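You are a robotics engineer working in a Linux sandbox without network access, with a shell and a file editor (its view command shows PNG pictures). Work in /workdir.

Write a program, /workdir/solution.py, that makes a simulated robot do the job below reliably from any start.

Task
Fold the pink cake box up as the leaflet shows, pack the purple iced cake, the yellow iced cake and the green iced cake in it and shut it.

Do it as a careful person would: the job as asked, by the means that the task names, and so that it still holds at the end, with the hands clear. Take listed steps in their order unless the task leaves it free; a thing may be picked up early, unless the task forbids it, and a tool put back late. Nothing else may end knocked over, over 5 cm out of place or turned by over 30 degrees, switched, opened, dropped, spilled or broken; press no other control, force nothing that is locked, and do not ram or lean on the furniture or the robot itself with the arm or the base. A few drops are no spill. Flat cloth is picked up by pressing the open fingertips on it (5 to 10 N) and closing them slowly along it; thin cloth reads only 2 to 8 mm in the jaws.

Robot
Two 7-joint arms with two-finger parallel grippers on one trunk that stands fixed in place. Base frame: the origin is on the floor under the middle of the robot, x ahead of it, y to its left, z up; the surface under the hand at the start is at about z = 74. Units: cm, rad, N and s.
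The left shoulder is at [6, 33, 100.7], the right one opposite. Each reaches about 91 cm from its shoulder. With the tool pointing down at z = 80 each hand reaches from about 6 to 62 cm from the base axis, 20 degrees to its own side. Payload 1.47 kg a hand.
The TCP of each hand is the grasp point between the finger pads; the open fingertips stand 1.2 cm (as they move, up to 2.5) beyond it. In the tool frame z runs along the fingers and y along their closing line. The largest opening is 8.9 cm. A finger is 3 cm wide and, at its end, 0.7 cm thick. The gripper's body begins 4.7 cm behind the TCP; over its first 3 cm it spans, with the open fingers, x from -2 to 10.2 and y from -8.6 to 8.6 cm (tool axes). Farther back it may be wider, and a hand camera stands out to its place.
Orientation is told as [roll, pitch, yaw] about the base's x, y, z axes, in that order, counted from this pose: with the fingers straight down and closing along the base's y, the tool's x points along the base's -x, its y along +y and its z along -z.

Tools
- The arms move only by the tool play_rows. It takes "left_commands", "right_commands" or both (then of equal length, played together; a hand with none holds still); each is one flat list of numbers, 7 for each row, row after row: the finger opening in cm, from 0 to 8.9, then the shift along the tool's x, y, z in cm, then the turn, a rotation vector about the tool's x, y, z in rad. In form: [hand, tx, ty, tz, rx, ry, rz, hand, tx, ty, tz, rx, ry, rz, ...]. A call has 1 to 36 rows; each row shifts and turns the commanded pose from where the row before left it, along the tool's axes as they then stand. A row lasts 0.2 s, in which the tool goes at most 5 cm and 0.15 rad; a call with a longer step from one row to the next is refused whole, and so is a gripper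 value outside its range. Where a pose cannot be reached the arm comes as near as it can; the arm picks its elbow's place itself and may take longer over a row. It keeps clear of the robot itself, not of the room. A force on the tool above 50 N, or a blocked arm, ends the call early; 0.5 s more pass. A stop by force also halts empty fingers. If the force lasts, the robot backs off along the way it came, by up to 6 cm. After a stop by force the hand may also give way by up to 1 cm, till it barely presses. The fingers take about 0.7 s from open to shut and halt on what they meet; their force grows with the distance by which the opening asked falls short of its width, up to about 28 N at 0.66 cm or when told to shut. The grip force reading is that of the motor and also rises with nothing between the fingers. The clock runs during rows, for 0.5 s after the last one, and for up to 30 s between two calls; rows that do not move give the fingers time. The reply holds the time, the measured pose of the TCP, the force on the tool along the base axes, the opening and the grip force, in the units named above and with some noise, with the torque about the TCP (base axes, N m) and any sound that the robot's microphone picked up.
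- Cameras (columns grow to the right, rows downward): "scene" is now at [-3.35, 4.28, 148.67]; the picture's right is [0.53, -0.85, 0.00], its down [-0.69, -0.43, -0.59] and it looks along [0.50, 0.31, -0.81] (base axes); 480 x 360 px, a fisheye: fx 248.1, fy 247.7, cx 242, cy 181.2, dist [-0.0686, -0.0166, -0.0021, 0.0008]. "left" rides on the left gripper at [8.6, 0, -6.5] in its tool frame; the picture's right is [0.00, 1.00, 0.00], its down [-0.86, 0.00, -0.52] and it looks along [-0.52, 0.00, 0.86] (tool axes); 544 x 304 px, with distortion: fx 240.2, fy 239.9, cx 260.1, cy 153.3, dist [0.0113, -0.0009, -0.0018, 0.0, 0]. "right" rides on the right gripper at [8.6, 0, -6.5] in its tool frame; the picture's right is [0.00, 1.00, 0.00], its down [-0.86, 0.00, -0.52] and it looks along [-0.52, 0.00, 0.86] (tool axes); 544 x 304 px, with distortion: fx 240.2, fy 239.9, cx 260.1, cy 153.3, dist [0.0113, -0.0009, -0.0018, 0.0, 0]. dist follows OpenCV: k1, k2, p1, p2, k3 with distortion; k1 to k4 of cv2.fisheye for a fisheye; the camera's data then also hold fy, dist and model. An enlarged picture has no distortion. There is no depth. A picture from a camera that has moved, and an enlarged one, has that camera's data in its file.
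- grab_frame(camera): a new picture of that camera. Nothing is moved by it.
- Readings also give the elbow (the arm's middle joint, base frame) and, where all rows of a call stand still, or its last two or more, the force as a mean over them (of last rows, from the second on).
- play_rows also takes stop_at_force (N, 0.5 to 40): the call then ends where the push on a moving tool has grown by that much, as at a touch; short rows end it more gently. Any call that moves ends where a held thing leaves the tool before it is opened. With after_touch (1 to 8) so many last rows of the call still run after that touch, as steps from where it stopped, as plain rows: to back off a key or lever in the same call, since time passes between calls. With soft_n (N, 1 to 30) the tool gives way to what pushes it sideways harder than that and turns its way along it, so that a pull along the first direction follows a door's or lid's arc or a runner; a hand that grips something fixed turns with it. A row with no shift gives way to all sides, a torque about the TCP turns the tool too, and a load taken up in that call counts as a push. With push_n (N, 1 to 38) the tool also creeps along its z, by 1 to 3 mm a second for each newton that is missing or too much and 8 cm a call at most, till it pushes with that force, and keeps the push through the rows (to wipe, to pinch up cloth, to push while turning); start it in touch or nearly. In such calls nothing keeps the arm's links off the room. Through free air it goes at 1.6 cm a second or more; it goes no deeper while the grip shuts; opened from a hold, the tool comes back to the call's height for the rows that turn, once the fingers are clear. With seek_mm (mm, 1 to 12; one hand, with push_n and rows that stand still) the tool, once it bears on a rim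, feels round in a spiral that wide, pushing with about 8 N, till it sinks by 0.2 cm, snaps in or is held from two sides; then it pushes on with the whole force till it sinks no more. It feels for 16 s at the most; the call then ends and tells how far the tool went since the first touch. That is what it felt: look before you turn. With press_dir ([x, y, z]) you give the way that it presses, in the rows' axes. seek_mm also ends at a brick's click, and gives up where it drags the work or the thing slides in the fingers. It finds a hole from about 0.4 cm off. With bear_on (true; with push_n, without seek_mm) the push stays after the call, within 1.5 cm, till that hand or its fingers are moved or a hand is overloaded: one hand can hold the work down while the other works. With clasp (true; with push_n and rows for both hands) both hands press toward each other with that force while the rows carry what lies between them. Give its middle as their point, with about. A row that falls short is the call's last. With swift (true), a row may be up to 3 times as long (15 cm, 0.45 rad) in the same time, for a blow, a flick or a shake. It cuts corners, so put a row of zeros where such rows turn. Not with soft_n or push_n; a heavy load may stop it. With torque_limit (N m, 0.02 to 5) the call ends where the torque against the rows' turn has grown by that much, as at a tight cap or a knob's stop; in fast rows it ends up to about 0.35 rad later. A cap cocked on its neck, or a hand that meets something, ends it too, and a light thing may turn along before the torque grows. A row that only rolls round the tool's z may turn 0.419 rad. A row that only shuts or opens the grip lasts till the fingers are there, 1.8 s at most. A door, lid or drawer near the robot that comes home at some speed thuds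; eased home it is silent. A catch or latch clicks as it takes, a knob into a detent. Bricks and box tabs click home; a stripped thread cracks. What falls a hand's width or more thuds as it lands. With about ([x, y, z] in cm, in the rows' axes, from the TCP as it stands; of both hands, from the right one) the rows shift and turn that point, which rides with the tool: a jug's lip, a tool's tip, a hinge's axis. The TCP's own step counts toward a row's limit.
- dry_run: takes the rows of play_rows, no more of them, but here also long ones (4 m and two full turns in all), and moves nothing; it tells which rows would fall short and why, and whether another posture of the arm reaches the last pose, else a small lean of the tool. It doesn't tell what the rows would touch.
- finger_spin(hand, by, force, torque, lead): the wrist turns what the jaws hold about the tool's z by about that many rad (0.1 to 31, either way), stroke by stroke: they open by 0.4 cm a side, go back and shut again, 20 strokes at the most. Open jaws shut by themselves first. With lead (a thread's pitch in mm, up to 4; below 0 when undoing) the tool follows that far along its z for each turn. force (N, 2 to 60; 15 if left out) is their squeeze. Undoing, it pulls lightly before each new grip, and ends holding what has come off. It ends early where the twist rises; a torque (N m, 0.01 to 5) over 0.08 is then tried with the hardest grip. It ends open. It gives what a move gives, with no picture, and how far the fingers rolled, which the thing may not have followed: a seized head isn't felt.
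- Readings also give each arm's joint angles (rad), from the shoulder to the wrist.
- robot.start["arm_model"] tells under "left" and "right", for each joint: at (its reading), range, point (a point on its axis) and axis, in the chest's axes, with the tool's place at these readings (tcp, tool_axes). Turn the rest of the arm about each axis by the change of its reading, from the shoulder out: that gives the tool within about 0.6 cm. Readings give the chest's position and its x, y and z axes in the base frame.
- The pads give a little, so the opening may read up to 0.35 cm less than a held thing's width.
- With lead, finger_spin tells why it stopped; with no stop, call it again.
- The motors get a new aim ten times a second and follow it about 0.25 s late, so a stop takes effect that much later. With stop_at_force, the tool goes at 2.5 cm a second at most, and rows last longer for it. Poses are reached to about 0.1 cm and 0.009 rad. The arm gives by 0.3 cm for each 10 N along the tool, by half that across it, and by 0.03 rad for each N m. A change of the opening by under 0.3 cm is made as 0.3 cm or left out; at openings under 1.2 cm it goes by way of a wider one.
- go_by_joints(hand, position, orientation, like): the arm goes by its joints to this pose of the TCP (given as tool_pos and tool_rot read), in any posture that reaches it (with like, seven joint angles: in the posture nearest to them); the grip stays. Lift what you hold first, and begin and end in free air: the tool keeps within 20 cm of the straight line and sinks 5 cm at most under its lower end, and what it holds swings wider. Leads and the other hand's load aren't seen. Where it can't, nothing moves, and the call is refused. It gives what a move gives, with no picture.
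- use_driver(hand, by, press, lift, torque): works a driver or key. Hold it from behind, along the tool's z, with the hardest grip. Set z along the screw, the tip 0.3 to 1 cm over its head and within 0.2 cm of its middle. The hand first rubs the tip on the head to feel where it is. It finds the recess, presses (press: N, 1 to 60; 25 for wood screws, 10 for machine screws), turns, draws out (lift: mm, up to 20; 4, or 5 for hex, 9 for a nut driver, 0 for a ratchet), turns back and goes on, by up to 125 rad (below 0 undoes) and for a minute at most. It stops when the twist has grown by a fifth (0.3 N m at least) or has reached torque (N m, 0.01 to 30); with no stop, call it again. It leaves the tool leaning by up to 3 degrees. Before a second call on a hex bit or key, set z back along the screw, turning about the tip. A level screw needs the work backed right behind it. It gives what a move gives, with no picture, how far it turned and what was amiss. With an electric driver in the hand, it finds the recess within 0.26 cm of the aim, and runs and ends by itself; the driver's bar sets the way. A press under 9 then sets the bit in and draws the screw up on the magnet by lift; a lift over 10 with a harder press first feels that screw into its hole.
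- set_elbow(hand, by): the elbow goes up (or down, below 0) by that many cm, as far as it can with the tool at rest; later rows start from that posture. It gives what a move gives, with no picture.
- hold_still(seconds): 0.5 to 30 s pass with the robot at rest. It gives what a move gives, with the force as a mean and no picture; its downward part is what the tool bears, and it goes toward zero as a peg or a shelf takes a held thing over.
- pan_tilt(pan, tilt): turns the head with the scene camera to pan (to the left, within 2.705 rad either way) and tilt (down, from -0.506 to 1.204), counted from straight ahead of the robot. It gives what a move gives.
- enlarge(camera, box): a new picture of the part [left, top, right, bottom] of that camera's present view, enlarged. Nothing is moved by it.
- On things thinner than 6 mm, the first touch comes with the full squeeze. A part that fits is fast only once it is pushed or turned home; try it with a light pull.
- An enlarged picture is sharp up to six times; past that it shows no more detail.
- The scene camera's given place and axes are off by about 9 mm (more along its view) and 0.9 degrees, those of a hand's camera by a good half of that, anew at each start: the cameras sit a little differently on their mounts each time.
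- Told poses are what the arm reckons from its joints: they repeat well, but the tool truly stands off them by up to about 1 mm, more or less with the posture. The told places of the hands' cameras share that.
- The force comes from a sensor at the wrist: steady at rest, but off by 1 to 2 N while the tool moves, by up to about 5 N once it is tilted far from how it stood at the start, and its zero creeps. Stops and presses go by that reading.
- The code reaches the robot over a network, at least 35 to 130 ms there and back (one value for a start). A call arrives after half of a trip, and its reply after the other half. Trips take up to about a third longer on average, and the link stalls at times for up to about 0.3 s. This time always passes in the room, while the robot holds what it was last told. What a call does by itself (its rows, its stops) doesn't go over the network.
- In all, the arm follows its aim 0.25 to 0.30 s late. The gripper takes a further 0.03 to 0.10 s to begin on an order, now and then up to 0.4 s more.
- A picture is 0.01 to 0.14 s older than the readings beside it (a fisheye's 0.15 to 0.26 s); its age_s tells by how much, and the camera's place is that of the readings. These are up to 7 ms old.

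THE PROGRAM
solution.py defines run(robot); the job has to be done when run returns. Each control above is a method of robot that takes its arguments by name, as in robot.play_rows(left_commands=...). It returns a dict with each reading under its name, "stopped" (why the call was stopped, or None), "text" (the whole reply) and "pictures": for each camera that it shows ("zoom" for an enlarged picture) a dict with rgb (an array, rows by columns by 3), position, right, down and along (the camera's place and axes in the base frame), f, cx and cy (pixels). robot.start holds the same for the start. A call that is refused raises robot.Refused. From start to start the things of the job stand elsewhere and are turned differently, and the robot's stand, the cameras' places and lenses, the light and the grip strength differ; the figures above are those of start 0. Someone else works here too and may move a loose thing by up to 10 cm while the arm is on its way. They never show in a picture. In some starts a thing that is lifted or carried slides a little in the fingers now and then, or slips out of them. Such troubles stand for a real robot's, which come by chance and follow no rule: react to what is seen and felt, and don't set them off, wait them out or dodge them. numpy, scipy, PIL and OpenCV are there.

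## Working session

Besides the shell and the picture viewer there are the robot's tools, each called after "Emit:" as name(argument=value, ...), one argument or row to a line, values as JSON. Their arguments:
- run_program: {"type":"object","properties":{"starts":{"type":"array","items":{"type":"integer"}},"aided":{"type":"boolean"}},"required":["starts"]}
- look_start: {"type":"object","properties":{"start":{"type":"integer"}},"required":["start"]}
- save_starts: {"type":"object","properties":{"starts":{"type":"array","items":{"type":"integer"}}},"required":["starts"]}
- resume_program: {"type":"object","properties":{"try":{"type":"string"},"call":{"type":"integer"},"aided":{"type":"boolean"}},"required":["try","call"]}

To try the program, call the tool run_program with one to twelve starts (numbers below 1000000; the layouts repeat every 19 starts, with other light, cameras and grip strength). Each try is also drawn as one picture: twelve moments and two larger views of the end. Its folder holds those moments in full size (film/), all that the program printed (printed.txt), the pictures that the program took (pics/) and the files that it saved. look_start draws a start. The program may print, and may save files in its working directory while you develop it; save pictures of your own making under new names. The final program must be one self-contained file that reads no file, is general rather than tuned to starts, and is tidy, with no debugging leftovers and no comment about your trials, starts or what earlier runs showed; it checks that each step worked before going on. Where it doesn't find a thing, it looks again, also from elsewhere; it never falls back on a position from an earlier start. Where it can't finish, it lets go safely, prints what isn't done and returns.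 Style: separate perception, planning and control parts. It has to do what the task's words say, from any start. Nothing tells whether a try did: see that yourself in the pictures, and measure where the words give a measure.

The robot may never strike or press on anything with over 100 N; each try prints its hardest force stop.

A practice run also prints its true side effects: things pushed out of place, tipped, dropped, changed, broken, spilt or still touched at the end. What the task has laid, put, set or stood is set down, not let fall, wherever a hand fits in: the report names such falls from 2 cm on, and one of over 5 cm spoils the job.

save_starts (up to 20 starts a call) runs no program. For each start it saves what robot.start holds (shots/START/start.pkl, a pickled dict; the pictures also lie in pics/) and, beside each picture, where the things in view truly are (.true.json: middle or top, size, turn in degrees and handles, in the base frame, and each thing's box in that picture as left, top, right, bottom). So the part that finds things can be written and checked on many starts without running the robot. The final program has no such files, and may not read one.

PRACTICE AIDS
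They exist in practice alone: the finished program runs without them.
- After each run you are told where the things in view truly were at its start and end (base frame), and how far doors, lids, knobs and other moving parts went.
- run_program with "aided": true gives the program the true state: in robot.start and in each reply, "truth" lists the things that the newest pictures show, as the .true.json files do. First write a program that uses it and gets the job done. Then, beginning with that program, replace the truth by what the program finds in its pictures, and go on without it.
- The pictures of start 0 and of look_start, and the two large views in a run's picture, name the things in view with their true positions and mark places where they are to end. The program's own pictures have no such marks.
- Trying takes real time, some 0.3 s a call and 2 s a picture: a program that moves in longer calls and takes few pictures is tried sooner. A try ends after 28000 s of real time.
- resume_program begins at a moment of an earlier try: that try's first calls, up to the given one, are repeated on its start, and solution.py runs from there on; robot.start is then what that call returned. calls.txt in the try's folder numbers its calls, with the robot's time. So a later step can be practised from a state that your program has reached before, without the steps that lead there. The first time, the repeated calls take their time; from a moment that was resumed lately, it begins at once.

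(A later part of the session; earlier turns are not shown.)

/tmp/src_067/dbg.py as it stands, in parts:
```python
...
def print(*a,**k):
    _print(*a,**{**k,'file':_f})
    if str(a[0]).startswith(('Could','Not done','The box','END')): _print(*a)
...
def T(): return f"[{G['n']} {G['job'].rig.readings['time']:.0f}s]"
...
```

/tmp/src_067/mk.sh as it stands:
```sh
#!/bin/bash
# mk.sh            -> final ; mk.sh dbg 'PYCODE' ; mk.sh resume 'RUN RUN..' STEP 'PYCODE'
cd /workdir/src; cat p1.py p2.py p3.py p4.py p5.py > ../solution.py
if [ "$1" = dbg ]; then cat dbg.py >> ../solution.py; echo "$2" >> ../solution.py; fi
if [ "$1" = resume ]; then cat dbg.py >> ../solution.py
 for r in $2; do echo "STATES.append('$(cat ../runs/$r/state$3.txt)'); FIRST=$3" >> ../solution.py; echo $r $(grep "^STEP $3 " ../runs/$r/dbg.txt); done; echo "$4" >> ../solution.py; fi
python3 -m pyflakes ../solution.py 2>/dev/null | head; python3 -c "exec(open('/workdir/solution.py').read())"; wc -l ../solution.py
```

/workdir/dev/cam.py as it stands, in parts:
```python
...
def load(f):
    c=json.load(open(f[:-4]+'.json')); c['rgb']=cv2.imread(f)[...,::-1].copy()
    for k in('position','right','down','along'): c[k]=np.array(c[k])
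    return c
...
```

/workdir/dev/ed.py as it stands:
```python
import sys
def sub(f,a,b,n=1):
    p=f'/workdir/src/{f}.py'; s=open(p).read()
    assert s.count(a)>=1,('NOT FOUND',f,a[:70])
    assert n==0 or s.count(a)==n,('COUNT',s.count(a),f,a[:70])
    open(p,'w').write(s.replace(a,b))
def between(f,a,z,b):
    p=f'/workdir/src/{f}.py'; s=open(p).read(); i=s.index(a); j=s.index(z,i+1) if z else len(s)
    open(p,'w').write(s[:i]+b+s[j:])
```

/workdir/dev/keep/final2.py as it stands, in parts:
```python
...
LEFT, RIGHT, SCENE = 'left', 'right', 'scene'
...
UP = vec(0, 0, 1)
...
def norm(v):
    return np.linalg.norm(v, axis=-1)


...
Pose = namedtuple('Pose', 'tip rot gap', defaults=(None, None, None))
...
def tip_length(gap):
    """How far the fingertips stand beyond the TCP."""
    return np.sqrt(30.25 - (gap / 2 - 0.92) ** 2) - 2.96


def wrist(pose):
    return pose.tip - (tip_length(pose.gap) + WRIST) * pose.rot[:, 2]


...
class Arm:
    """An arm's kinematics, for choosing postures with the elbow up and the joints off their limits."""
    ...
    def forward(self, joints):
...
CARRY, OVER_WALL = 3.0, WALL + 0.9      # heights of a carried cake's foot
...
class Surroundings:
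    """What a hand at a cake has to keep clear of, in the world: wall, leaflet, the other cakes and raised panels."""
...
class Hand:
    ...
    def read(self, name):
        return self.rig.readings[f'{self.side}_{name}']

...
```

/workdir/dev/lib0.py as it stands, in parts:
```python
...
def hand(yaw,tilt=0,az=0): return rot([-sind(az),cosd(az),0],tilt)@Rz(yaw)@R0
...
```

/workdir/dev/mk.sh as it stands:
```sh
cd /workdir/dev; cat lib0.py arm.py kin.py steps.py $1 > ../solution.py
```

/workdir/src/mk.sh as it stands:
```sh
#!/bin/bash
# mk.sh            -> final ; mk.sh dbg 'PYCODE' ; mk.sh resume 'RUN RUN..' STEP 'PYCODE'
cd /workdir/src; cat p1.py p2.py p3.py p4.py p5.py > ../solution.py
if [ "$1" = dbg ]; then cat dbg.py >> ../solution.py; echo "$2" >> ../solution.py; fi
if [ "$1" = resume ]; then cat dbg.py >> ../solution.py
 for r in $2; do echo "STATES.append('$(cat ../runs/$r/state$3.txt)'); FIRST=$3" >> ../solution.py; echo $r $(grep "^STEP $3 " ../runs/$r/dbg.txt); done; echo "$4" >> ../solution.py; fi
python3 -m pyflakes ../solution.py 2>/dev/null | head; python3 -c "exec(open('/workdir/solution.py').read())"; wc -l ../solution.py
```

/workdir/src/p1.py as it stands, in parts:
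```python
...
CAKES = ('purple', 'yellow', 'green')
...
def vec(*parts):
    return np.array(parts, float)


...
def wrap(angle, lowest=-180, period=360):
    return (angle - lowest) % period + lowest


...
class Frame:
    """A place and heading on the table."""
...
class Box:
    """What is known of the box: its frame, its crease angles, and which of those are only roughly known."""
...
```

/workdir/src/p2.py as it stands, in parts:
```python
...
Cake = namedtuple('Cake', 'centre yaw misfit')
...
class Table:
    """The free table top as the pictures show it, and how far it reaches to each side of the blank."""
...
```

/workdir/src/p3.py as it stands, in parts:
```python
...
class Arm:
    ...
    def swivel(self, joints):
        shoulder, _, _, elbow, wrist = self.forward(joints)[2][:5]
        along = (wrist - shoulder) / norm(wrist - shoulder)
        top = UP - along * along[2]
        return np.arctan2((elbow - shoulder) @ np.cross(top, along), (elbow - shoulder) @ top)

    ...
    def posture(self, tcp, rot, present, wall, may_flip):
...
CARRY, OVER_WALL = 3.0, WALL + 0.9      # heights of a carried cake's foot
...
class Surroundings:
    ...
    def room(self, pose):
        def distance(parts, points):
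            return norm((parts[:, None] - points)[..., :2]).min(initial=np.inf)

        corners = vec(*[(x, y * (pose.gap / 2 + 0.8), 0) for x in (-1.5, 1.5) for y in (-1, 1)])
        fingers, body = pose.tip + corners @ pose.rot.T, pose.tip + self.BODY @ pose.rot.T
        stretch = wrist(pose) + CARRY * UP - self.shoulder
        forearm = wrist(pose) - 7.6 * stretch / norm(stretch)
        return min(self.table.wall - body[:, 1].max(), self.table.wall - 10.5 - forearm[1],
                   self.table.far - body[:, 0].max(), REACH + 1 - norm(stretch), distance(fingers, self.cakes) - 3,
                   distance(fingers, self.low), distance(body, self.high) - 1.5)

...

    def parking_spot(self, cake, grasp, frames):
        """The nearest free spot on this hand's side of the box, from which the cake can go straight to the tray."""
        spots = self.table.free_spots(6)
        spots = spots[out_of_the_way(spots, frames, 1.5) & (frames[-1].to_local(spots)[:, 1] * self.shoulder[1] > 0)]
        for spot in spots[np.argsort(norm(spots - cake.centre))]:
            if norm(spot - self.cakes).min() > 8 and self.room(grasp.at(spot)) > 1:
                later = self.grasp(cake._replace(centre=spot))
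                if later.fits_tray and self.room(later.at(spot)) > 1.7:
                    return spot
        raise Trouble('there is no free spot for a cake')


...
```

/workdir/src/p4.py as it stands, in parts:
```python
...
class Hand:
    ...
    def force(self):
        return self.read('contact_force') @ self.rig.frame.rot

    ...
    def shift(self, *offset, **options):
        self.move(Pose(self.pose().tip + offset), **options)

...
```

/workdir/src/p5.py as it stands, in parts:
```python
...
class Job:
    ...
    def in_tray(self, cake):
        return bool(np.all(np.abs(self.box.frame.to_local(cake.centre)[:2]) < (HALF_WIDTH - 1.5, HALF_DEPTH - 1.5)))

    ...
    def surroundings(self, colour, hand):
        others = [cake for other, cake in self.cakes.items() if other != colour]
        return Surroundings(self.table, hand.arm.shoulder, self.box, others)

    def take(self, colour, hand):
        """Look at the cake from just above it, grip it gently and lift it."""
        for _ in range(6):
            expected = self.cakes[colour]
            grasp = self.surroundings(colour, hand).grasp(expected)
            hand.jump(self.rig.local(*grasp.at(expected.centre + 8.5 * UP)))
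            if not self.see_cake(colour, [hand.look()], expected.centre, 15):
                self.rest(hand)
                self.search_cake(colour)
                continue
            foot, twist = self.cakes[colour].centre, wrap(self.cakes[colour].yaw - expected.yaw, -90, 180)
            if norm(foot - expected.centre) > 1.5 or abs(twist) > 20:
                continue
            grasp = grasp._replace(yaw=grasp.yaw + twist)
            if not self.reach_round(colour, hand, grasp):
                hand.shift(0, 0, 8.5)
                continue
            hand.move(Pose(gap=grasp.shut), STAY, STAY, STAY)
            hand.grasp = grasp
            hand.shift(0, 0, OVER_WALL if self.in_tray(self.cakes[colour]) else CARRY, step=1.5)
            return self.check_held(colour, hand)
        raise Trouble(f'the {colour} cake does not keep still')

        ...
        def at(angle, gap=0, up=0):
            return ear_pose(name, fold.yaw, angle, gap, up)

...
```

```bash
cd /workdir && cat src/dbg.py | head -80; cat dev/plan19.py | head -60; sed -n 1,38p src/p3.py; grep -n "WRIST\|REACH *=" src/p1.py src/p3.py | head
```

```text
# ---- DEBUG (not part of the final program)
import pickle, base64, zlib, time, traceback, sys
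_print=print; _t=open('trace.txt','w',buffering=1) if __name__!='__main__' else None; _f=open('dbg.txt','w',buffering=1) if __name__!='__main__' else None
def print(*a,**k):
    _print(*a,**{**k,'file':_f})
    if str(a[0]).startswith(('Could','Not done','The box','END')): _print(*a)
np.set_printoptions(precision=2, suppress=True, linewidth=200)
TN={'near side':'left side','far side':'right side','near front ear':'left front ear','far front ear':'right front ear','near back ear':'left back ear','far back ear':'right back ear','near wing':'left lid wing','far wing':'right lid wing','flap':'lid flap'}
AB={'right side':'RS','left side':'LS','right front ear':'RFE','left front ear':'LFE','right back ear':'RBE','left back ear':'LBE','front wall':'FW','wall top':'WT','inner wall':'IW','back wall':'BW','lid':'LID','left lid wing':'LW','right lid wing':'RW','lid flap':'FL'}
G={'n':0,'truth':{},'job':None,'fit':None,'log':[]}
def T(): return f"[{G['n']} {G['job'].rig.readings['time']:.0f}s]"
def angs(only=None): return ' '.join(f"{v}={G['truth'][k]['now']:.0f}" for k,v in AB.items() if k in G['truth'] and (not only or v in only.split()) and abs(G['truth'][k]['now'])>0.5)
def boxerr(f):
    t=G['truth'].get('pink cake box')
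    return f"at {f.origin} {f.yaw:.1f}"+(f" err {f.origin[:2]-t['centre'][:2]} {wrap(f.yaw-t['yaw']):.1f}" if t else '')
_call=Rig.call
def call(self,control,**a):
    G['n']+=1; r=_call(self,control,**a)
    for t in r.get('truth') or []: G['truth'][t['name'].replace('pink cake box ','')]=t
    for ln in r.get('text','').split('\n'):
        if 'heard' in ln: print('   ',T(),ln)
    if r.get('stopped') and 'as much as was asked' not in r['stopped']: print('    STOP',T(),r['stopped'])
    for h in (LEFT,RIGHT):
        if h+'_contact_force' in r and norm(r[h+'_contact_force'])>40: print('    FORCE',T(),h,r[h+'_contact_force'])
    if control=='play_rows':
        for h in (LEFT,RIGHT):
            if h+'_commands' in a:
                H=self.hands[h]; m=H.pose(True); _print(T(),h[0],len(a[h+'_commands'])//7,m.tip,'d',m.tip-H.pose().tip,'g',round(m.gap,2),H.read('gripper_force'),'F',H.force(),'|',angs(TRACE),'|',np.array(H.read('joint angles')),H.read('elbow'),file=_t)
    if control in('play_rows','go_by_joints') and r['left_elbow'][1]>self.wall-13 and ('left_commands' in a or a.get('hand')==LEFT): print('    ELBOW',T(),control[0],len(a.get('left_commands',[]))//7,r['left_elbow'],round(self.wall),np.array(r['left_joint angles']))
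    if control=='go_by_joints':
        e=np.abs(np.array(r[a['hand']+'_joint angles'])-a['like']).max()
        if e>0.5: print('    posture',T(),np.array(a['like']),r[a['hand']+'_joint angles'])
    return r
Rig.call=call
_ua=Hand.update_aim
def ua(self,lost):
    a=self.aim; _ua(self,lost)
    if not lost and self.aim is not a: print('    SHORT',T(),self.side,self.aim[0]-a[0],round(Rotation.from_matrix(a[1].T@self.aim[1]).magnitude(),3),self.read('joint angles'))
Hand.update_aim=ua
def record(kind,box,pictures,**k):
    if KEEP: G['log'].append(dict(kind=kind,n=G['n'],frame=(*box.frame.origin,box.frame.yaw),angles=dict(box.angles),loose=set(box.loose),truth=dict(G['truth']),
        pics=[(p.camera.name,p.camera.cast.copy(),p.camera.error.copy(),{**p.data,'rgb':cv2.imencode('.png',np.asarray(p.data['rgb']))[1]}) for p in pictures],**k))
_fit=fit_box
def fit_box(box,pictures,calibrate=False,reaches=(1.2,0.5,0.3)):
    record('fit',box,pictures,calibrate=calibrate,reaches=reaches)
    r=_fit(box,pictures,calibrate,reaches); print('    fit',T(),''.join(p.camera.name[0] for p in pictures),f'{r[0]:.2f}/{r[1]}',boxerr(box.frame))
    if calibrate: print('      ',*[f"{c.name[0]} {np.degrees(c.error[:3])} {c.error[3:]} {c.cast}" for c in G['job'].rig.cameras.values()])
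    return r
_mc=measure_crease
def measure_crease(box,pictures,name,lo,hi):
    record('crease',box,pictures,name=name,lo=lo,hi=hi)
    a=_mc(box,pictures,name,lo,hi); t=G['truth'].get(TN.get(name,name)); print('    crease',name,a,'true',t and t['now']); return a
measure_crease=measure_crease
_sc=Job.see_cake
def sc(self,colour,pictures,near,reach):
    record('cake',self.box,pictures if reach<20 or colour=='purple' else [],colour=colour,near=near,reach=reach)
    r=_sc(self,colour,pictures,near,reach); c=self.cakes.get(colour); t=G['truth'].get(colour+' iced cake')
    if not r or reach<20 or (t and norm(c.centre[:2]-t['centre'][:2])>1): print('    cake',T(),colour,len(pictures),*((c.centre[:2],round(c.yaw),round(c.misfit,2)) if r else ('NONE',)),*(('err',c.centre[:2]-t['centre'][:2],round(wrap(c.yaw-t['yaw'],-90,180)),t['tilt']) if r and t else (t and t['centre'],)))
    return r
Job.see_cake=sc
_is=shows_cake
def shows_cake(picture,colour,point):
    record('share',G['job'].box,[picture],colour=colour,point=point)
    r=_is(picture,colour,point); t=G['truth'].get(colour+' iced cake'); print('    share',T(),colour,int(r),*((t['centre']-point,t['yaw'],t['tilt']) if t else ()),[G['job'].rig.readings[h+'_gripper_force'] for h in (LEFT,RIGHT)]); return r
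_mt=Job.map_table
def mt(self,pictures):
    record('table',self.box,pictures); _mt(self,pictures); t=self.table; print('    table',vec(t.front,t.far,t.right,t.left))
Job.map_table=mt
_hd=Hand.hold_down
def hd(self,*a,**k): _hd(self,*a,**k); print('    hold',T(),self.force(),self.strain)
Hand.hold_down=hd
_touch=Hand.touch
def touch(self,*a,**k):
    r=_touch(self,*a,**k)
    if VERBOSE: print('    touch',T(),self.side[0],self.pose(True).tip,self.force()-r)
    return r
Hand.touch=touch
def state(job):
exec(open('/workdir/dev/logs.py').read())
import json
EY={0:(35,60),1:(35,60),3:(25,55),13:(25,55),5:(30,55),7:(35,55),9:(25,50),17:(25,50),18:(25,50),11:(30,60),12:(20,55),14:(25,60),15:(35,50),16:(25,65)}
SH={LEFT:vec(6,33,100.7),RIGHT:vec(6,-33,100.7)}
rng=np.random.default_rng(0)
for k in range(19):
    E,YL=EY.get(k,(30,50)); T={}
    for c in('scene','left','right'):
        for t in json.load(open(f'/workdir/shots/{k}/pics/000_{c}.true.json'))['things']: T.setdefault(t['name'],t)
    b=T['pink cake box']; f=Frame(*b['centre'][:2],74,b['yaw']); t=Table.__new__(Table); t.front,t.far,t.right,t.left=E-.4,E+48,YL-76.4,YL-.7; t.wall=t.left+1
    g=t.grid=plan_view(f.to_world(MIDDLE),60,70,.25); x,y=g[...,0],g[...,1]
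    bl=(x<t.front)|(y>t.left)|((x>t.far)&(y>YL-50)&(y<YL-12))|(x>E+58)|((x>E+17)&(x<E+42)&(y<t.right)&(y>YL-95)); t.room=cv2.distanceTransform((~bl).astype('u1'),cv2.DIST_L2,5)*.25
    cakes={c:Cake(vec(*T[c+' iced cake']['centre'][:2],74),T[c+' iced cake']['yaw'],0) for c in CAKES}
    goal=work_frame(t,74); fr=slide_path(f,goal,t); out=f'{k} goal {goal.origin[:2].round()} n={len(fr)}'; t0=time.time()
    def one(c,frames):
        side=LEFT if cakes[c].centre[1]>frames[0].to_world(MIDDLE)[1] else RIGHT
        S=Surroundings(t,SH[side],Box(frames[0]),[v for o,v in cakes.items() if o!=c]); return S,S.grasp(cakes[c])
    for c in CAKES:
        S,gr=one(c,fr)
        out+=f' | {c[0]} {gr.yaw+180:.0f}/{gr.lean}{"L" if gr.lengthwise else "S"} {S.room(gr.at(cakes[c].centre)):.1f}'
        if not out_of_the_way(cakes[c].centre,fr) or not gr.fits_tray:
            try: s=S.parking_spot(cakes[c],gr,fr); cakes[c]=cakes[c]._replace(centre=s); out+=f' -> {goal.to_local(s)[:2].round()}'
            except Trouble: out+=' NO SPOT'
    out+=' '+''.join('+' if one(c,[goal])[1].fits_tray else '-' for c in CAKES)
    st=first_stroke(fr); sp=slide_spots(st,t.wall); out+=' '+str([round(np.degrees(np.arccos(-slide_poses(st,sp[s],SH[s])[0].rot[2,2]))) for s in sp])
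    print(out,round(time.time()-t0,1))


# ======================================================================================================
# Planning
# ======================================================================================================

# A hand's pose: the point between the fingertips, the tool's axes and the opening. None means "as before".
Pose = namedtuple('Pose', 'tip rot gap', defaults=(None, None, None))
STAY = Pose()
POINTING_DOWN = np.diag([-1.0, 1.0, -1.0])
CAMERA_PLACE, CAMERA_AXIS = vec(8.6, 0, -6.5), vec(-0.52, 0, 0.854)
WRIST = 24.7            # from the TCP back to the wrist
REACH = 69.5            # from the shoulder to the wrist


def stance(yaw, lean=0, toward=0):
    """Tool axes with the wrist leant toward a bearing. At yaw -180 the jaws close along y, the camera at +x."""
    return turn(level(toward + 90), lean) @ turn(UP, yaw) @ POINTING_DOWN


def tip_length(gap):
    """How far the fingertips stand beyond the TCP."""
    return np.sqrt(30.25 - (gap / 2 - 0.92) ** 2) - 2.96


def wrist(pose):
    return pose.tip - (tip_length(pose.gap) + WRIST) * pose.rot[:, 2]


def within_reach(pose, shoulder):
    """The pose, leant about its tip toward the shoulder as far as the arm's length asks."""
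    for _ in range(4):
        stretch = wrist(pose) - shoulder
        axis = np.cross(pose.rot[:, 2], stretch) / norm(stretch) * max(0, norm(stretch) - REACH) / WRIST
        pose = pose._replace(rot=Rotation.from_rotvec(axis).as_matrix() @ pose.rot)
    return pose


src/p3.py:12:WRIST = 24.7            # from the TCP back to the wrist
src/p3.py:13:REACH = 69.5            # from the shoulder to the wrist
src/p3.py:27:    return pose.tip - (tip_length(pose.gap) + WRIST) * pose.rot[:, 2]
src/p3.py:34:        axis = np.cross(pose.rot[:, 2], stretch) / norm(stretch) * max(0, norm(stretch) - REACH) / WRIST
src/p3.py:92:        x, y, _ = tcp - WRIST * rot[:, 2] - self.shoulder
src/p3.py:120:    stretch = camera - rot @ (CAMERA_PLACE + WRIST * UP) - shoulder
```

```bash
cd /workdir && cat > /tmp/fk.py <<'EOF'
import pickle
exec(open('/workdir/dev/keep/final2.py').read())
np.set_printoptions(precision=2, suppress=True, linewidth=200)
st=pickle.load(open('/workdir/shots/9/start.pkl','rb'))
A=Arm(st,LEFT)
for q in ([-0.267, 0.286, 0.052, 2.354, -0.279, 0.316, -2.567],[-0.255, 0.333, 0.035, 2.351, -0.304, 0.264, -2.548],[-0.223, 0.321, 0.031, 2.361, -0.323, 0.269, -2.503]):
    tcp,rot,pts,ax=A.forward(np.array(q)); print(tcp); print(pts); print(ax[4:])
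    pose=Pose(tcp+tip_length(7.9)*rot[:,2],rot,7.9)
    body=pose.tip+Surroundings.BODY@rot.T; print('body',body[:,1])
    stretch=wrist(pose)+CARRY*UP-A.shoulder; print('wrist',wrist(pose),'forearm',wrist(pose)-7.6*stretch/norm(stretch), norm(stretch))
EOF
python3 /tmp/fk.py; grep -h "table" runs/0[678]*/dbg.txt | head -0; for d in runs/0[678]*_start*/; do [ -f $d/dbg.txt ] && echo $d $(grep "    table" $d/dbg.txt | tail -1); done | grep table | awk '{n=$1; sub(/.*start/,"",n); sub(/\//,"",n); print n%19, $0}' | sort -n | cut -c1-90 | awk '{print $1, $(NF)}' | tr '\n' ';'
```

```text
[53.54 43.28 78.21]
[[  6.02  33.02 100.71]
 [  6.02  33.02 100.71]
 [ 13.99  35.2  128.82]
 [ 18.91  36.26 127.34]
 [ 41.73  40.9  101.05]
 [ 41.73  40.9  101.05]
 [ 50.91  41.61  92.86]]
[[-0.47 -0.09  0.88]
 [ 0.03  0.99  0.12]
 [-0.18 -0.11  0.98]]
body [36.2  38.95 34.27 49.06 36.27 51.05 44.78]
wrist [ 49.21  40.53 102.37] forearm [ 41.76  39.23 101.57] 44.08144261248787
[53.74 43.22 76.63]
[[  6.02  33.02 100.71]
 [  6.02  33.02 100.71]
 [ 15.29  35.44 128.4 ]
 [ 20.13  36.51 126.69]
 [ 41.75  41.06  99.39]
 [ 41.75  41.06  99.39]
 [ 50.99  41.58  91.26]]
[[-0.43 -0.09  0.9 ]
 [ 0.05  0.99  0.12]
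 [-0.18 -0.11  0.98]]
body [36.19 38.95 34.21 49.04 36.18 51.02 44.72]
wrist [ 49.21  40.51 100.75] forearm [ 41.74  39.21 100.23] 43.93991477815982
[53.68 41.87 76.8 ]
[[  6.02  33.02 100.71]
 [  6.02  33.02 100.71]
 [ 15.04  35.07 128.51]
 [ 19.92  36.   126.86]
 [ 41.71  40.    99.61]
 [ 41.71  40.    99.61]
 [ 50.93  40.19  91.43]]
[[-0.44 -0.08  0.9 ]
 [ 0.1   0.99  0.13]
 [-0.18 -0.11  0.98]]
body [34.84 37.6  32.84 47.68 34.81 49.65 43.33]
wrist [ 49.14  39.1  100.92] forearm [ 41.64  38.04 100.36] 43.66837731949494
0 58.96];0 59.21];0 59.21];1 59.63];1 58.73];1 ];2 49.42];2 48.96];2 49.11];3 54.11];3 54.34];3 54.35];4 48.92];4 49.24];4 49.21];5 54.04];5 54.31];5 54.05];6 48.89];6 49.31];6 49.13];7 54.19];7 ];7 54.13];8 49.23];8 ];8 ];8 49.22];9 ];9 49.32];9 49.31];10 49.47];10 49.48];10 49.17];10 49.22];11 59.27];11 59.46];11 59.48];12 54.32];12 54.69];12 54.68];12 54.21];13 54.23];13 54.19];13 53.64];13 54.19];14 59.38];14 59.41];14 59.13];15 49.27];15 49.29];15 49.27];15 49.27];16 64.49];16 63.66];16 64.29];16 63.97];16 64.21];16 64.26];16 64.23];17 ];17 49.39];17 49.02];17 49.26];18 48.95];18 49.32];
```

```bash
cd /workdir && cat dev/logs.py | head -20; python3 dev/plan19.py 2>&1 | cut -c1-200
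```

```text
import pickle,glob,sys,time
exec(''.join(open(f'/workdir/src/p{i}.py').read() for i in (1,2,3)))
np.set_printoptions(precision=2,suppress=True,linewidth=200)
def entries(pattern,kind=None):
    for f in sorted(glob.glob(f'/workdir/runs/{pattern}/**/log.pkl',recursive=True)):
        for e in pickle.load(open(f,'rb')):
            if kind in (None,e['kind']): e['run']=f.split('/')[3]; yield e
def unpack(e):
    box=Box(Frame(*e['frame'])); box.angles=dict(e['angles']); box.loose=set(e['loose']); cams={}; pics=[]
    for name,cast,err,d in e['pics']:
        c=cams.setdefault(name,Camera(name)); c.cast,c.error=cast.copy(),err.copy()
        pics.append(Picture({**d,'rgb':cv2.imdecode(d['rgb'],1)},c))
    return box,pics
def tile(ims,cols,w,out='/tmp/a.png',labels=None):
    ims=[cv2.resize(np.clip(i,0,255).astype('u1'),(w,int(w*i.shape[0]/i.shape[1])),interpolation=cv2.INTER_AREA if i.shape[1]>w else cv2.INTER_CUBIC) for i in ims]; h=max(i.shape[0] for i in ims)
    ims=[np.pad(i,((0,h-i.shape[0]),(0,0),(0,0))) for i in ims]
    for i,l in zip(ims,labels or []): cv2.putText(i,l,(3,12),0,0.42,(255,255,0))
    while len(ims)%cols: ims.append(ims[0]*0)
    cv2.imwrite(out,np.vstack([np.hstack(ims[i:i+cols]) for i in range(0,len(ims),cols)])[...,::-1])
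/workdir/dev/plan19.py:25: RuntimeWarning: invalid value encountered in arccos
  st=first_stroke(fr); sp=slide_spots(st,t.wall); out+=' '+str([round(np.degrees(np.arccos(-slide_poses(st,sp[s],SH[s])[0].rot[2,2]))) for s in sp])
0 goal [50. 12.] n=30 | p 49/0L 5.2 | y 54/0L 1.9 | g 58/12L 5.0 -> [ 14. -22.] +++ [0, 0] 0.1
1 goal [50. 12.] n=35 | p 36/0L 3.2 | y 51/0L 4.1 -> [13. 34.] | g -39/0L 19.4 -> [ -9. -22.] +++ [0, 0] 0.1
2 goal [47.  2.] n=30 | p 27/0L 1.4 | y -98/0L 1.9 | g -49/0L 25.5 -> [ -9. -22.] +++ [0, 0] 0.0
3 goal [45.  7.] n=33 | p -66/0L 4.0 | y -88/0L 7.7 -> [ 9. 35.] | g 37/0L 19.1 -> [ -9. -22.] +++ [0, 0] 0.1
4 goal [47.  2.] n=34 | p 62/0L 2.8 -> [-6. 35.] | y 48/0L 2.8 -> [ 4. 35.] | g -77/0L 24.5 -> [ -9. -22.] +++ [0, 0] 0.1
5 goal [47.  7.] n=37 | p -64/-12L 1.2 -> [20. 36.] | y -29/0L 5.6 | g 19/0L 9.2 -> [ 12. -22.] +++ [0, 0] 0.1
Traceback (most recent call last):
  File "/workdir/dev/plan19.py", line 25, in <module>
    st=first_stroke(fr); sp=slide_spots(st,t.wall); out+=' '+str([round(np.degrees(np.arccos(-slide_poses(st,sp[s],SH[s])[0].rot[2,2]))) for s in sp])
                                                                  ~~~~~^^^^^^^^^^^^^^^^^^^^^^^^^^^^^^^^^^^^^^^^^^^^^^^^^^^^^^^^^^^^^^^^^
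ValueError: cannot convert float NaN to integer
```

```bash
cd /workdir && grep -h "ELBOW" runs/080_*/dbg.txt runs/07[6-9]_*/dbg.txt 2>/dev/null | awk '{print}' | cut -c1-140 | head -30; grep -l "forearm on\|something outside" runs/*/dbg.txt runs/*/printed.txt 2>/dev/null | head -20; grep -h "blocked" runs/0[5-8]*/dbg.txt runs/0[5-8]*/printed.txt 2>/dev/null | cut -c1-170 | sort | uniq -c | sort -rn | head -20
```

```text
runs/052_start12/dbg.txt
runs/077_start1004/dbg.txt
runs/077_start111/dbg.txt
runs/009_start18/printed.txt
runs/044_start18/printed.txt
runs/052_start12/printed.txt
runs/076_start1004/printed.txt
runs/077_start1004/printed.txt
runs/077_start111/printed.txt
runs/084_start1016/printed.txt
      9 Could not fold the near wing: stopped in row 4 (right hand): the arm was blocked (hand on something outside); the commanded pose is now the measured one
      4 Could not slide the blank into place: stopped in row 4 (left hand): the arm was blocked (forearm on something outside); the commanded pose is now the measured one
      4 Could not pack the purple cake: stopped (left hand): the arm was blocked; the commanded pose is now the measured one
      3 Could not fold the near wing: stopped in row 7 (right hand): the arm was blocked (hand on something outside); the commanded pose is now the measured one
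      2 Could not fold the near wing: stopped in row 5 (right hand): the arm was blocked (hand on something outside); the commanded pose is now the measured one
      1 up stopped in row 2 (left hand): the arm was blocked (forearm on something outside); the commanded pose is now the measured one [53.65, 41.78, 76.77] [0.004, -0.216, 0.52
      1 Could not pack the purple cake: stopped in row 2 (left hand): the arm was blocked; the commanded pose is now the measured one
      1     STOP [558 861s] stopped in row 3 (left hand): the arm was blocked; the commanded pose is now the measured one
      1     STOP [556 858s] stopped (left hand): the arm was blocked; the commanded pose is now the measured one
      1     STOP [548 848s] stopped in row 7 (left hand): the arm was blocked; the commanded pose is now the measured one
      1     STOP [547 846s] stopped (left hand): the arm was blocked; the commanded pose is now the measured one
      1     STOP [445 765s] stopped in row 4 (right hand): the arm was blocked (hand on something outside); the commanded pose is now the measured one
      1     STOP [443 738s] stopped in row 7 (right hand): the arm was blocked (hand on something outside); the commanded pose is now the measured one
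      1     STOP [429 741s] stopped in row 4 (right hand): the arm was blocked (hand on something outside); the commanded pose is now the measured one
      1     STOP [429 717s] stopped in row 4 (right hand): the arm was blocked (hand on something outside); the commanded pose is now the measured one
      1     STOP [132 188s] stopped in row 7 (left hand): the arm was blocked (forearm on something outside); the commanded pose is now the measured one
      1     STOP [131 185s] stopped in row 4 (left hand): the arm was blocked (forearm on something outside); the commanded pose is now the measured one
      1     STOP [106 152s] stopped in row 4 (left hand): the arm was blocked (forearm on something outside); the commanded pose is now the measured one
      1     STOP [105 149s] stopped in row 4 (left hand): the arm was blocked (forearm on something outside); the commanded pose is now the measured one
```

```bash
cd /workdir && sed -i 's/np.arccos(-slide_poses(st,sp\[s\],SH\[s\])\[0\].rot\[2,2\])/np.arccos(min(1,-slide_poses(st,sp[s],SH[s])[0].rot[2,2]))/' dev/plan19.py && python3 dev/plan19.py 2>&1 | cut -c1-200; grep -l "pack the purple cake: stopped (left" runs/*/printed.txt
```

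```text
0 goal [50. 12.] n=30 | p 49/0L 5.2 | y 54/0L 1.9 | g 58/12L 5.0 -> [ 14. -22.] +++ [0, 0] 0.0
1 goal [50. 12.] n=35 | p 36/0L 3.2 | y 51/0L 4.1 -> [13. 34.] | g -39/0L 19.4 -> [ -9. -22.] +++ [0, 0] 0.1
2 goal [47.  2.] n=30 | p 27/0L 1.4 | y -98/0L 1.9 | g -49/0L 25.5 -> [ -9. -22.] +++ [0, 0] 0.0
3 goal [45.  7.] n=33 | p -66/0L 4.0 | y -88/0L 7.7 -> [ 9. 35.] | g 37/0L 19.1 -> [ -9. -22.] +++ [0, 0] 0.1
4 goal [47.  2.] n=34 | p 62/0L 2.8 -> [-6. 35.] | y 48/0L 2.8 -> [ 4. 35.] | g -77/0L 24.5 -> [ -9. -22.] +++ [0, 0] 0.1
5 goal [47.  7.] n=37 | p -64/-12L 1.2 -> [20. 36.] | y -29/0L 5.6 | g 19/0L 9.2 -> [ 12. -22.] +++ [0, 0] 0.1
6 goal [47.  2.] n=56 | p -56/0L 1.8 | y 22/12L 1.2 -> [18. 34.] | g -79/0L 25.4 -> [ -9. -22.] +++ [0, 0] 0.1
7 goal [50.  7.] n=27 | p 44/0L 4.8 -> [11. 35.] | y -122/-12L 2.3 -> [ 1. 36.] | g 54/0L 10.2 -> [  9. -22.] +++ [0, 0] 0.1
8 goal [47.  2.] n=37 | p 14/0L 2.6 | y -84/0L 4.9 | g 37/0L 22.8 -> [ -9. -22.] +++ [0, 0] 0.0
9 goal [45.  2.] n=41 | p -58/-12S 2.1 -> [-1. 36.] | y 1/0L 6.1 -> [-14.  34.] | g 3/0L 27.4 -> [ -9. -22.] +++ [0, 0] 0.1
10 goal [47.  2.] n=30 | p -56/0L 3.3 | y -64/-12L 3.7 -> [11. 36.] | g 70/0L 15.3 -> [  9. -22.] +++ [0, 0] 0.1
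11 goal [47. 12.] n=36 | p 73/0L 2.0 | y 29/0L 4.6 | g 80/0L 16.9 -> [ -9. -22.] +++ [0, 0] 0.0
12 goal [40.  7.] n=45 | p -53/0L 2.0 | y 76/0L 7.5 -> [10. 35.] | g 65/0L 26.4 -> [ -9. -22.] +++ [0, 0] 0.1
13 goal [45.  7.] n=27 | p -91/-12L 4.9 -> [-12.  38.] | y 13/0L 2.3 | g -78/0L 24.9 -> [ -9. -22.] +++ [0, 0] 0.0
14 goal [45. 12.] n=31 | p -73/-12S 4.9 -> [-5. 38.] | y -49/0L 5.9 | g 40/0L 21.2 -> [ -9. -22.] +++ [0, 0] 0.1
15 goal [50.  2.] n=43 | p -50/-12L 3.6 -> [ 3. 36.] | y -64/-12S 2.7 -> [-9. 37.] | g 12/0L 2.0 -> [ 19. -22.] +++ [0, 0] 0.1
16 goal [44. 17.] n=40 | p -36/0L 2.5 | y 37/0L 8.3 -> [ 9. 34.] | g -77/0L 15.4 -> [ -9. -22.] +++ [0, 0] 0.1
17 goal [45.  2.] n=27 | p -32/0L 1.9 | y 8/0S 3.4 -> [-11.  35.] | g 72/0L 9.8 -> [  9. -22.] +++ [0, 0] 0.1
18 goal [45.  2.] n=28 | p 39/0L 4.2 -> [ 3. 35.] | y -82/-12S 2.7 -> [-6. 37.] | g -84/0L 13.5 -> [  9. -22.] +++ [0, 0] 0.1
runs/056_start9/printed.txt
```

```bash
cd /workdir && cat > /tmp/e.py <<'EOF'
exec(open('/workdir/dev/ed.py').read())
sub('p3','''    def parking_spot(self, cake, grasp, frames):''','''    def allows(self, grasp, cake):
        """Whether there is room for that grasp, or at least about as much as for the best one."""
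        return self.room(grasp.at(cake.centre)) > min(1, self.room(self.grasp(cake).at(cake.centre)) - 0.3)

    def parking_spot(self, cake, grasp, frames):''')
sub('p5','''            expected = self.cakes[colour]
            grasp = self.surroundings(colour, hand).grasp(expected)
''','''            expected, around = self.cakes[colour], self.surroundings(colour, hand)
            grasp = around.grasp(expected)
''')
sub('p5','''            foot, twist = self.cakes[colour].centre, wrap(self.cakes[colour].yaw - expected.yaw, -90, 180)
            if norm(foot - expected.centre) > 1.5 or abs(twist) > 20:
                continue
            grasp = grasp._replace(yaw=grasp.yaw + twist)
''','''            cake = self.cakes[colour]
            twist = wrap(cake.yaw - expected.yaw, -90, 180)
            grasp = grasp._replace(yaw=grasp.yaw + twist)
            if norm(cake.centre - expected.centre) > 1.5 or abs(twist) > 20 or not around.allows(grasp, cake):
                continue
''')
sub('p5','''            hand.shift(0, 0, OVER_WALL if self.in_tray(self.cakes[colour]) else CARRY, step=1.5)''','''            hand.shift(0, 0, OVER_WALL if self.in_tray(cake) else CARRY, step=1.5)''')
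EOF
python3 /tmp/e.py
cat > dev/fore19.py <<'EOF'
exec(open('/workdir/dev/logs.py').read())
import json
EY={0:(35,60),1:(35,60),3:(25,55),13:(25,55),5:(30,55),7:(35,55),9:(25,50),17:(25,50),18:(25,50),11:(30,60),12:(20,55),14:(25,60),15:(35,50),16:(25,65)}
A=Arm(pickle.load(open('/workdir/shots/9/start.pkl','rb')),LEFT)
for k in range(19):
    E,YL=EY.get(k,(30,50)); T={}
    for c in('scene','left','right'):
        for t in json.load(open(f'/workdir/shots/{k}/pics/000_{c}.true.json'))['things']: T.setdefault(t['name'],t)
    b=T['pink cake box']; f=Frame(*b['centre'][:2],74,b['yaw']); t=Table.__new__(Table); t.front,t.far,t.right,t.left=E-.4,E+48,YL-76.4,YL-.7; t.wall=t.left+1
    cakes={c:Cake(vec(*T[c+' iced cake']['centre'][:2],74),T[c+' iced cake']['yaw'],0) for c in CAKES}
    for c in CAKES:
        if YL-cakes[c].centre[1]>16: continue
        S=Surroundings(t,A.shoulder,Box(f),[v for o,v in cakes.items() if o!=c]); gr=S.grasp(cakes[c]); p=gr.at(cakes[c].centre)
        q=A.posture(p.tip-tip_length(p.gap)*p.rot[:,2],p.rot,A.zero,t.wall,True)
        pts=A.forward(q)[2]; st=wrist(p)+CARRY*UP-A.shoulder; fa=wrist(p)-7.6*st/norm(st); body=p.tip+S.BODY@p.rot.T
        print(k,c,f'{cakes[c].centre[0]:.0f} towall {YL-cakes[c].centre[1]:.1f} {gr.yaw+180:.0f}/{gr.lean}{"L" if gr.lengthwise else "S"} room {S.room(p):.1f} body {t.wall-body[:,1].max():.1f} fore {t.wall-10.5-fa[1]:.1f} true {t.wall-10.5-pts[4,1]:.1f} elbow {t.wall-pts[3,1]:.1f} q5,6 {q[4:6]} sw {np.degrees(A.swivel(q)):.0f}')
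EOF
python3 dev/fore19.py
```

```text
0 purple 42 towall 13.8 49/0L room 5.2 body 5.4 fore 6.2 true 6.2 elbow 23.9 q5,6 [-0.    0.43] sw -0
0 yellow 54 towall 10.8 54/0L room 1.9 body 1.9 fore 3.0 true 3.1 elbow 21.8 q5,6 [-0.    0.59] sw -0
1 purple 53 towall 11.0 36/0L room 3.2 body 3.2 fore 3.3 true 3.3 elbow 21.9 q5,6 [0.   0.57] sw -0
2 purple 38 towall 10.0 27/0L room 1.4 body 1.7 fore 1.4 true 1.4 elbow 16.1 q5,6 [0.   0.37] sw 0
2 yellow 57 towall 11.3 -98/0L room 1.9 body 5.7 fore 1.9 true 2.0 elbow 15.3 q5,6 [0.  0.6] sw 0
3 purple 35 towall 11.7 -66/0L room 4.0 body 6.5 fore 4.0 true 4.0 elbow 20.9 q5,6 [-0.    0.36] sw -0
4 yellow 52 towall 16.0 48/0L room 3.8 body 7.6 fore 6.0 true 6.0 elbow 17.0 q5,6 [0.   0.52] sw 0
5 purple 68 towall 9.2 -64/-12L room 1.2 body 5.3 fore 4.8 true 3.9 elbow 18.8 q5,6 [-0.24  0.98] sw 0
5 yellow 51 towall 14.6 -29/0L room 5.6 body 6.4 fore 5.6 true 5.6 elbow 20.0 q5,6 [-0.    0.52] sw 0
6 purple 36 towall 10.4 -56/0L room 1.8 body 4.2 fore 1.8 true 1.8 elbow 16.4 q5,6 [-0.    0.36] sw 0
7 yellow 51 towall 8.2 -122/-12L room 3.6 body 3.6 fore 4.2 true 1.6 elbow 18.3 q5,6 [-0.44  0.33] sw 0
8 purple 44 towall 11.8 14/0L room 2.6 body 3.3 fore 2.6 true 2.6 elbow 16.0 q5,6 [-0.    0.43] sw 0
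8 yellow 59 towall 14.8 -84/0L room 4.9 body 9.1 fore 4.9 true 4.9 elbow 16.5 q5,6 [0.   0.64] sw 0
9 purple 54 towall 6.8 -58/-12S room 2.1 body 2.2 fore 2.1 true 0.8 elbow 14.9 q5,6 [-0.29  0.73] sw -0
9 yellow 29 towall 15.9 1/0L room 6.0 body 7.6 fore 6.0 true 6.1 elbow 17.4 q5,6 [-0.    0.36] sw 0
10 purple 45 towall 12.7 -56/0L room 3.3 body 6.5 fore 3.3 true 3.3 elbow 16.2 q5,6 [-0.    0.44] sw 0
10 yellow 58 towall 8.5 -64/-12L room 3.7 body 4.6 fore 3.7 true 2.4 elbow 15.4 q5,6 [-0.28  0.77] sw -0
11 purple 38 towall 11.9 73/0L room 2.0 body 2.0 fore 4.9 true 4.9 elbow 24.0 q5,6 [-0.   0.4] sw 0
11 yellow 62 towall 12.9 29/0L room 4.6 body 4.7 fore 4.6 true 4.6 elbow 22.1 q5,6 [-0.    0.72] sw -0
12 purple 32 towall 8.8 -53/0L room 2.0 body 2.3 fore 2.0 true 0.6 elbow 9.5 q5,6 [ 2.47 -0.58] sw 20
13 purple 33 towall 7.8 -91/-12L room 4.9 body 5.4 fore 5.4 true 8.5 elbow 11.6 q5,6 [ 2.08 -0.65] sw 20
13 yellow 46 towall 10.8 13/0L room 2.3 body 2.3 fore 2.7 true 2.7 elbow 19.2 q5,6 [-0.    0.46] sw 0
14 purple 40 towall 7.6 -73/-12S room 4.9 body 4.9 fore 5.5 true 2.9 elbow 23.0 q5,6 [-0.48  0.46] sw -0
14 yellow 52 towall 14.0 -49/0L room 5.9 body 7.1 fore 5.9 true 5.9 elbow 23.0 q5,6 [0.   0.55] sw 0
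15 purple 52 towall 9.9 -50/-12L room 3.6 body 4.3 fore 4.3 true 3.1 elbow 15.8 q5,6 [-0.25  0.74] sw -0
15 yellow 44 towall 6.9 -64/-12S room 2.7 body 3.0 fore 2.7 true 0.7 elbow 15.3 q5,6 [-0.38  0.57] sw 0
16 purple 31 towall 10.3 -36/0L room 2.5 body 2.5 fore 5.1 true 5.1 elbow 28.6 q5,6 [-0.    0.37] sw -0
17 purple 44 towall 11.5 -32/0L room 1.9 body 3.4 fore 2.4 true 2.4 elbow 15.9 q5,6 [0.   0.42] sw -0
17 yellow 35 towall 12.5 8/0S room 3.4 body 4.0 fore 3.4 true 3.5 elbow 16.9 q5,6 [-0.    0.37] sw -0
18 yellow 39 towall 8.8 -82/-12S room 4.7 body 6.4 fore 4.7 true 2.1 elbow 16.2 q5,6 [-0.5   0.44] sw 0
```

```bash
cd /workdir && cat > /tmp/e.py <<'EOF'
exec(open('/workdir/dev/ed.py').read())
sub('p3','''        forearm = wrist(pose) - 7.6 * stretch / norm(stretch)
''','''        crank = np.cross(pose.rot[:, 2], np.cross(stretch / norm(stretch) - 1.8 * UP, pose.rot[:, 2]))
        forearm = wrist(pose) - 7.6 * crank / norm(crank)
''')
EOF
python3 /tmp/e.py
sed -i 's|fa=wrist(p)-7.6\*st/norm(st);|cr=np.cross(p.rot[:,2],np.cross(st/norm(st)-1.8*UP,p.rot[:,2])); fa=wrist(p)-7.6*cr/norm(cr);|' dev/fore19.py; python3 dev/fore19.py | grep -v "/0[LS]"; python3 dev/plan19.py 2>&1 | cut -c1-160
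```

```text
5 purple 68 towall 9.2 -64/-12L room 1.2 body 5.3 fore 2.7 true 3.9 elbow 18.8 q5,6 [-0.24  0.98] sw 0
7 yellow 51 towall 8.2 -122/-12L room 1.5 body 3.6 fore 1.5 true 1.6 elbow 18.3 q5,6 [-0.44  0.33] sw 0
9 purple 54 towall 6.8 122/36S room 2.8 body 2.8 fore 7.2 true 8.1 elbow 17.9 q5,6 [-0.56  1.16] sw 0
10 yellow 58 towall 8.5 -64/-12L room 1.7 body 4.6 fore 1.7 true 2.4 elbow 15.4 q5,6 [-0.28  0.77] sw -0
13 purple 33 towall 7.8 -91/-12L room 2.6 body 5.4 fore 2.6 true 8.5 elbow 11.6 q5,6 [ 2.08 -0.65] sw 20
14 purple 40 towall 7.6 -73/-12S room 2.9 body 4.9 fore 2.9 true 2.9 elbow 23.0 q5,6 [-0.48  0.46] sw -0
15 purple 52 towall 9.9 -50/-12L room 2.7 body 4.3 fore 2.7 true 3.1 elbow 15.8 q5,6 [-0.25  0.74] sw -0
15 yellow 44 towall 6.9 116/36S room 2.9 body 2.9 fore 7.7 true 7.9 elbow 17.7 q5,6 [-0.68  0.97] sw -0
18 yellow 39 towall 8.8 -82/-12S room 2.3 body 6.4 fore 2.3 true 2.1 elbow 16.2 q5,6 [-0.5   0.44] sw 0
0 goal [50. 12.] n=30 | p 49/0L 5.2 | y 54/0L 1.9 | g 58/12L 5.0 -> [ 14. -22.] +++ [0, 0] 0.0
1 goal [50. 12.] n=35 | p 36/0L 3.2 | y 51/0L 4.1 -> [13. 34.] | g -39/0L 19.4 -> [ -9. -22.] +++ [0, 0] 0.1
2 goal [47.  2.] n=30 | p 27/0L 1.4 | y -98/0L 2.0 | g -49/0L 25.5 -> [ -9. -22.] +++ [0, 0] 0.0
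3 goal [45.  7.] n=33 | p -66/0L 4.0 | y -88/0L 7.7 -> [ 9. 35.] | g 37/0L 19.1 -> [ -9. -22.] +++ [0, 0] 0.0
4 goal [47.  2.] n=34 | p 62/0L 2.8 -> [-6. 35.] | y 48/0L 2.8 -> [ 4. 35.] | g -77/0L 24.5 -> [ -9. -22.] +++ [0, 0] 0.1
5 goal [47.  7.] n=37 | p -64/-12L 1.2 -> [20. 36.] | y -29/0L 5.6 | g 19/0L 9.2 -> [ 12. -22.] +++ [0, 0] 0.1
6 goal [47.  2.] n=56 | p -56/0L 1.8 | y 22/12L 1.2 -> [18. 34.] | g -79/0L 25.4 -> [ -9. -22.] +++ [0, 0] 0.1
7 goal [50.  7.] n=27 | p 44/0L 4.8 -> [11. 35.] | y -122/-12L 1.5 -> [-1. 38.] | g 54/0L 10.2 -> [  9. -22.] +++ [0, 0] 0.1
8 goal [47.  2.] n=37 | p 14/0L 2.6 | y -84/0L 4.9 | g 37/0L 22.8 -> [ -9. -22.] +++ [0, 0] 0.0
9 goal [45.  2.] n=41 | p 122/36S 2.8 -> [-1. 36.] | y 1/0L 6.1 -> [-14.  34.] | g 3/0L 27.4 -> [ -9. -22.] +++ [0, 0] 0.1
10 goal [47.  2.] n=30 | p -56/0L 3.3 | y -64/-12L 1.7 -> [11. 36.] | g 70/0L 15.3 -> [  9. -22.] +++ [0, 0] 0.1
11 goal [47. 12.] n=36 | p 73/0L 2.0 | y 29/0L 4.6 | g 80/0L 16.9 -> [ -9. -22.] +++ [0, 0] 0.0
12 goal [40.  7.] n=45 | p -53/0L 2.0 | y 76/0L 7.5 -> [10. 35.] | g 65/0L 26.4 -> [ -9. -22.] +++ [0, 0] 0.1
13 goal [45.  7.] n=27 | p -91/-12L 2.6 -> [-12.  38.] | y 13/0L 2.3 | g -78/0L 24.9 -> [ -9. -22.] +++ [0, 0] 0.1
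14 goal [45. 12.] n=31 | p -73/-12S 2.9 -> [-5. 38.] | y -49/0L 5.9 | g 40/0L 21.2 -> [ -9. -22.] +++ [0, 0] 0.1
15 goal [50.  2.] n=43 | p -50/-12L 2.7 -> [ 3. 36.] | y 116/36S 2.9 -> [-9. 37.] | g 12/0L 2.0 -> [ 19. -22.] +++ [0, 0] 0.1
16 goal [44. 17.] n=40 | p -36/0L 2.5 | y 37/0L 8.3 -> [ 9. 34.] | g -77/0L 15.4 -> [ -9. -22.] +++ [0, 0] 0.1
17 goal [45.  2.] n=27 | p -32/0L 1.9 | y 8/0S 3.5 -> [-11.  35.] | g 72/0L 9.8 -> [  9. -22.] +++ [0, 0] 0.1
18 goal [45.  2.] n=28 | p 39/0L 4.2 -> [ 3. 35.] | y -82/-12S 2.3 -> [-6. 37.] | g -84/0L 13.5 -> [  9. -22.] +++ [0, 0] 0.1
```

```bash
cd /workdir && sed -n 80,130p src/dbg.py
cat > /tmp/extra.py <<'EOF'
_rr=Job.reach_round
def rr(self,colour,hand,grasp):
    S=self.surroundings(colour,hand); c=self.cakes[colour]
    print('    GRASP',T(),colour,round(grasp.yaw+180),grasp.lean,grasp.lengthwise,'room',round(S.room(grasp.at(c.centre)),1),'towall',round(self.table.wall-c.centre[1],1))
    r=_rr(self,colour,hand,grasp); q=np.array(hand.read('joint angles'))
    print('    DOWN',T(),r,hand.force(),q,'fore',round(self.table.wall-hand.arm.forward(q)[2][2:,1].max(),1)); return r
Job.reach_round=rr
EOF
grep -q "GRASP" src/dbg.py || cat /tmp/extra.py >> src/dbg.py; src/mk.sh dbg 'TRIES=6; VERBOSE=False'
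```

```text
def state(job):
    r=job.rig
    return base64.b64encode(zlib.compress(pickle.dumps(dict(n=G['n'],start={k:START[k] for k in('arm_model','chest position','chest axes')},frame=(*job.box.frame.origin,job.box.frame.yaw),angles=job.box.angles,loose=job.box.loose,
        cams={k:vars(c) for k,c in r.cameras.items()},wall=r.wall,hands={k:(h.aim,h.gap,h.strain) for k,h in r.hands.items()},readings={k:v for k,v in r.readings.items() if k not in('pictures','truth','arm_model')},
        cakes={k:tuple(c) for k,c in job.cakes.items()},goal=job.goal and tuple(job.goal.origin),hold=[k for k,v in globals().items() if v is job.hold and v is not None],
        table=job.table and {**vars(job.table),'grid':job.table.grid[::4,::4].astype('f4'),'room':job.table.room[::4,::4].round(1).astype('f2')},overview=r.overview and {**r.overview.data,'rgb':None})))).decode()
def restore(robot,s):
    s=pickle.loads(zlib.decompress(base64.b64decode(s))); robot.start={**s['readings'],**s['start']}; job=Job(robot); r=job.rig; G['n']=s['n']
    job.box.frame=Frame(*s['frame']); job.box.angles=s['angles']; job.box.loose=s['loose']; r.wall=s['wall']
    for k,c in s['cams'].items(): vars(r.cameras[k]).update(c)
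    for k,h in s['hands'].items(): r.hands[k].aim,r.hands[k].gap,r.hands[k].strain=h
    job.cakes={k:Cake(*c) for k,c in s['cakes'].items()}; job.goal=s['goal'] and Frame(*s['goal']); job.hold=globals()[s['hold'][0]] if s['hold'] else None
    if s['table']:
        job.table=Table.__new__(Table); vars(job.table).update(s['table'])
        for k in('grid','room'): setattr(job.table,k,getattr(job.table,k).astype(float).repeat(4,0).repeat(4,1))
    if s['overview']: r.overview=Picture({**s['overview'],'rgb':np.zeros((360,480,3),'u1')},r.cameras[SCENE])
    return job
def run(robot):
    global START
    STATE=STATES and min(STATES,key=lambda s:abs(pickle.loads(zlib.decompress(base64.b64decode(s)))['readings']['time']-robot.start['time']))
    job=restore(robot,STATE) if STATE else Job(robot); START=robot.start; G['job']=job; t0=time.time()
    steps=job.steps(); persist=job.persist; Job.ATTEMPTS=TRIES
    def p(title,*a):
        i=[s[0] for s in steps].index(title); open(f'state{i}.txt','w').write(state(job))
        print(f'STEP {i}',T(),title,f'real {time.time()-t0:.0f} cpu {time.process_time():.0f}'); r=persist(title,*a); print('   =',angs()); return r
    job.persist=p; job.steps=lambda: steps[FIRST:LAST]
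    try: (EXTRA(job) if EXTRA else job.run())
    except Exception: traceback.print_exc(file=sys.stdout); traceback.print_exc(file=_f)
    print('END',T(),f'real {time.time()-t0:.0f}')
    if KEEP: pickle.dump(G['log'],open('log.pkl','wb'))
STATES=[]; TRACE=None; FIRST=0; LAST=None; KEEP=True; VERBOSE=True; TRIES=Job.ATTEMPTS; EXTRA=None
1886 ../solution.py
```

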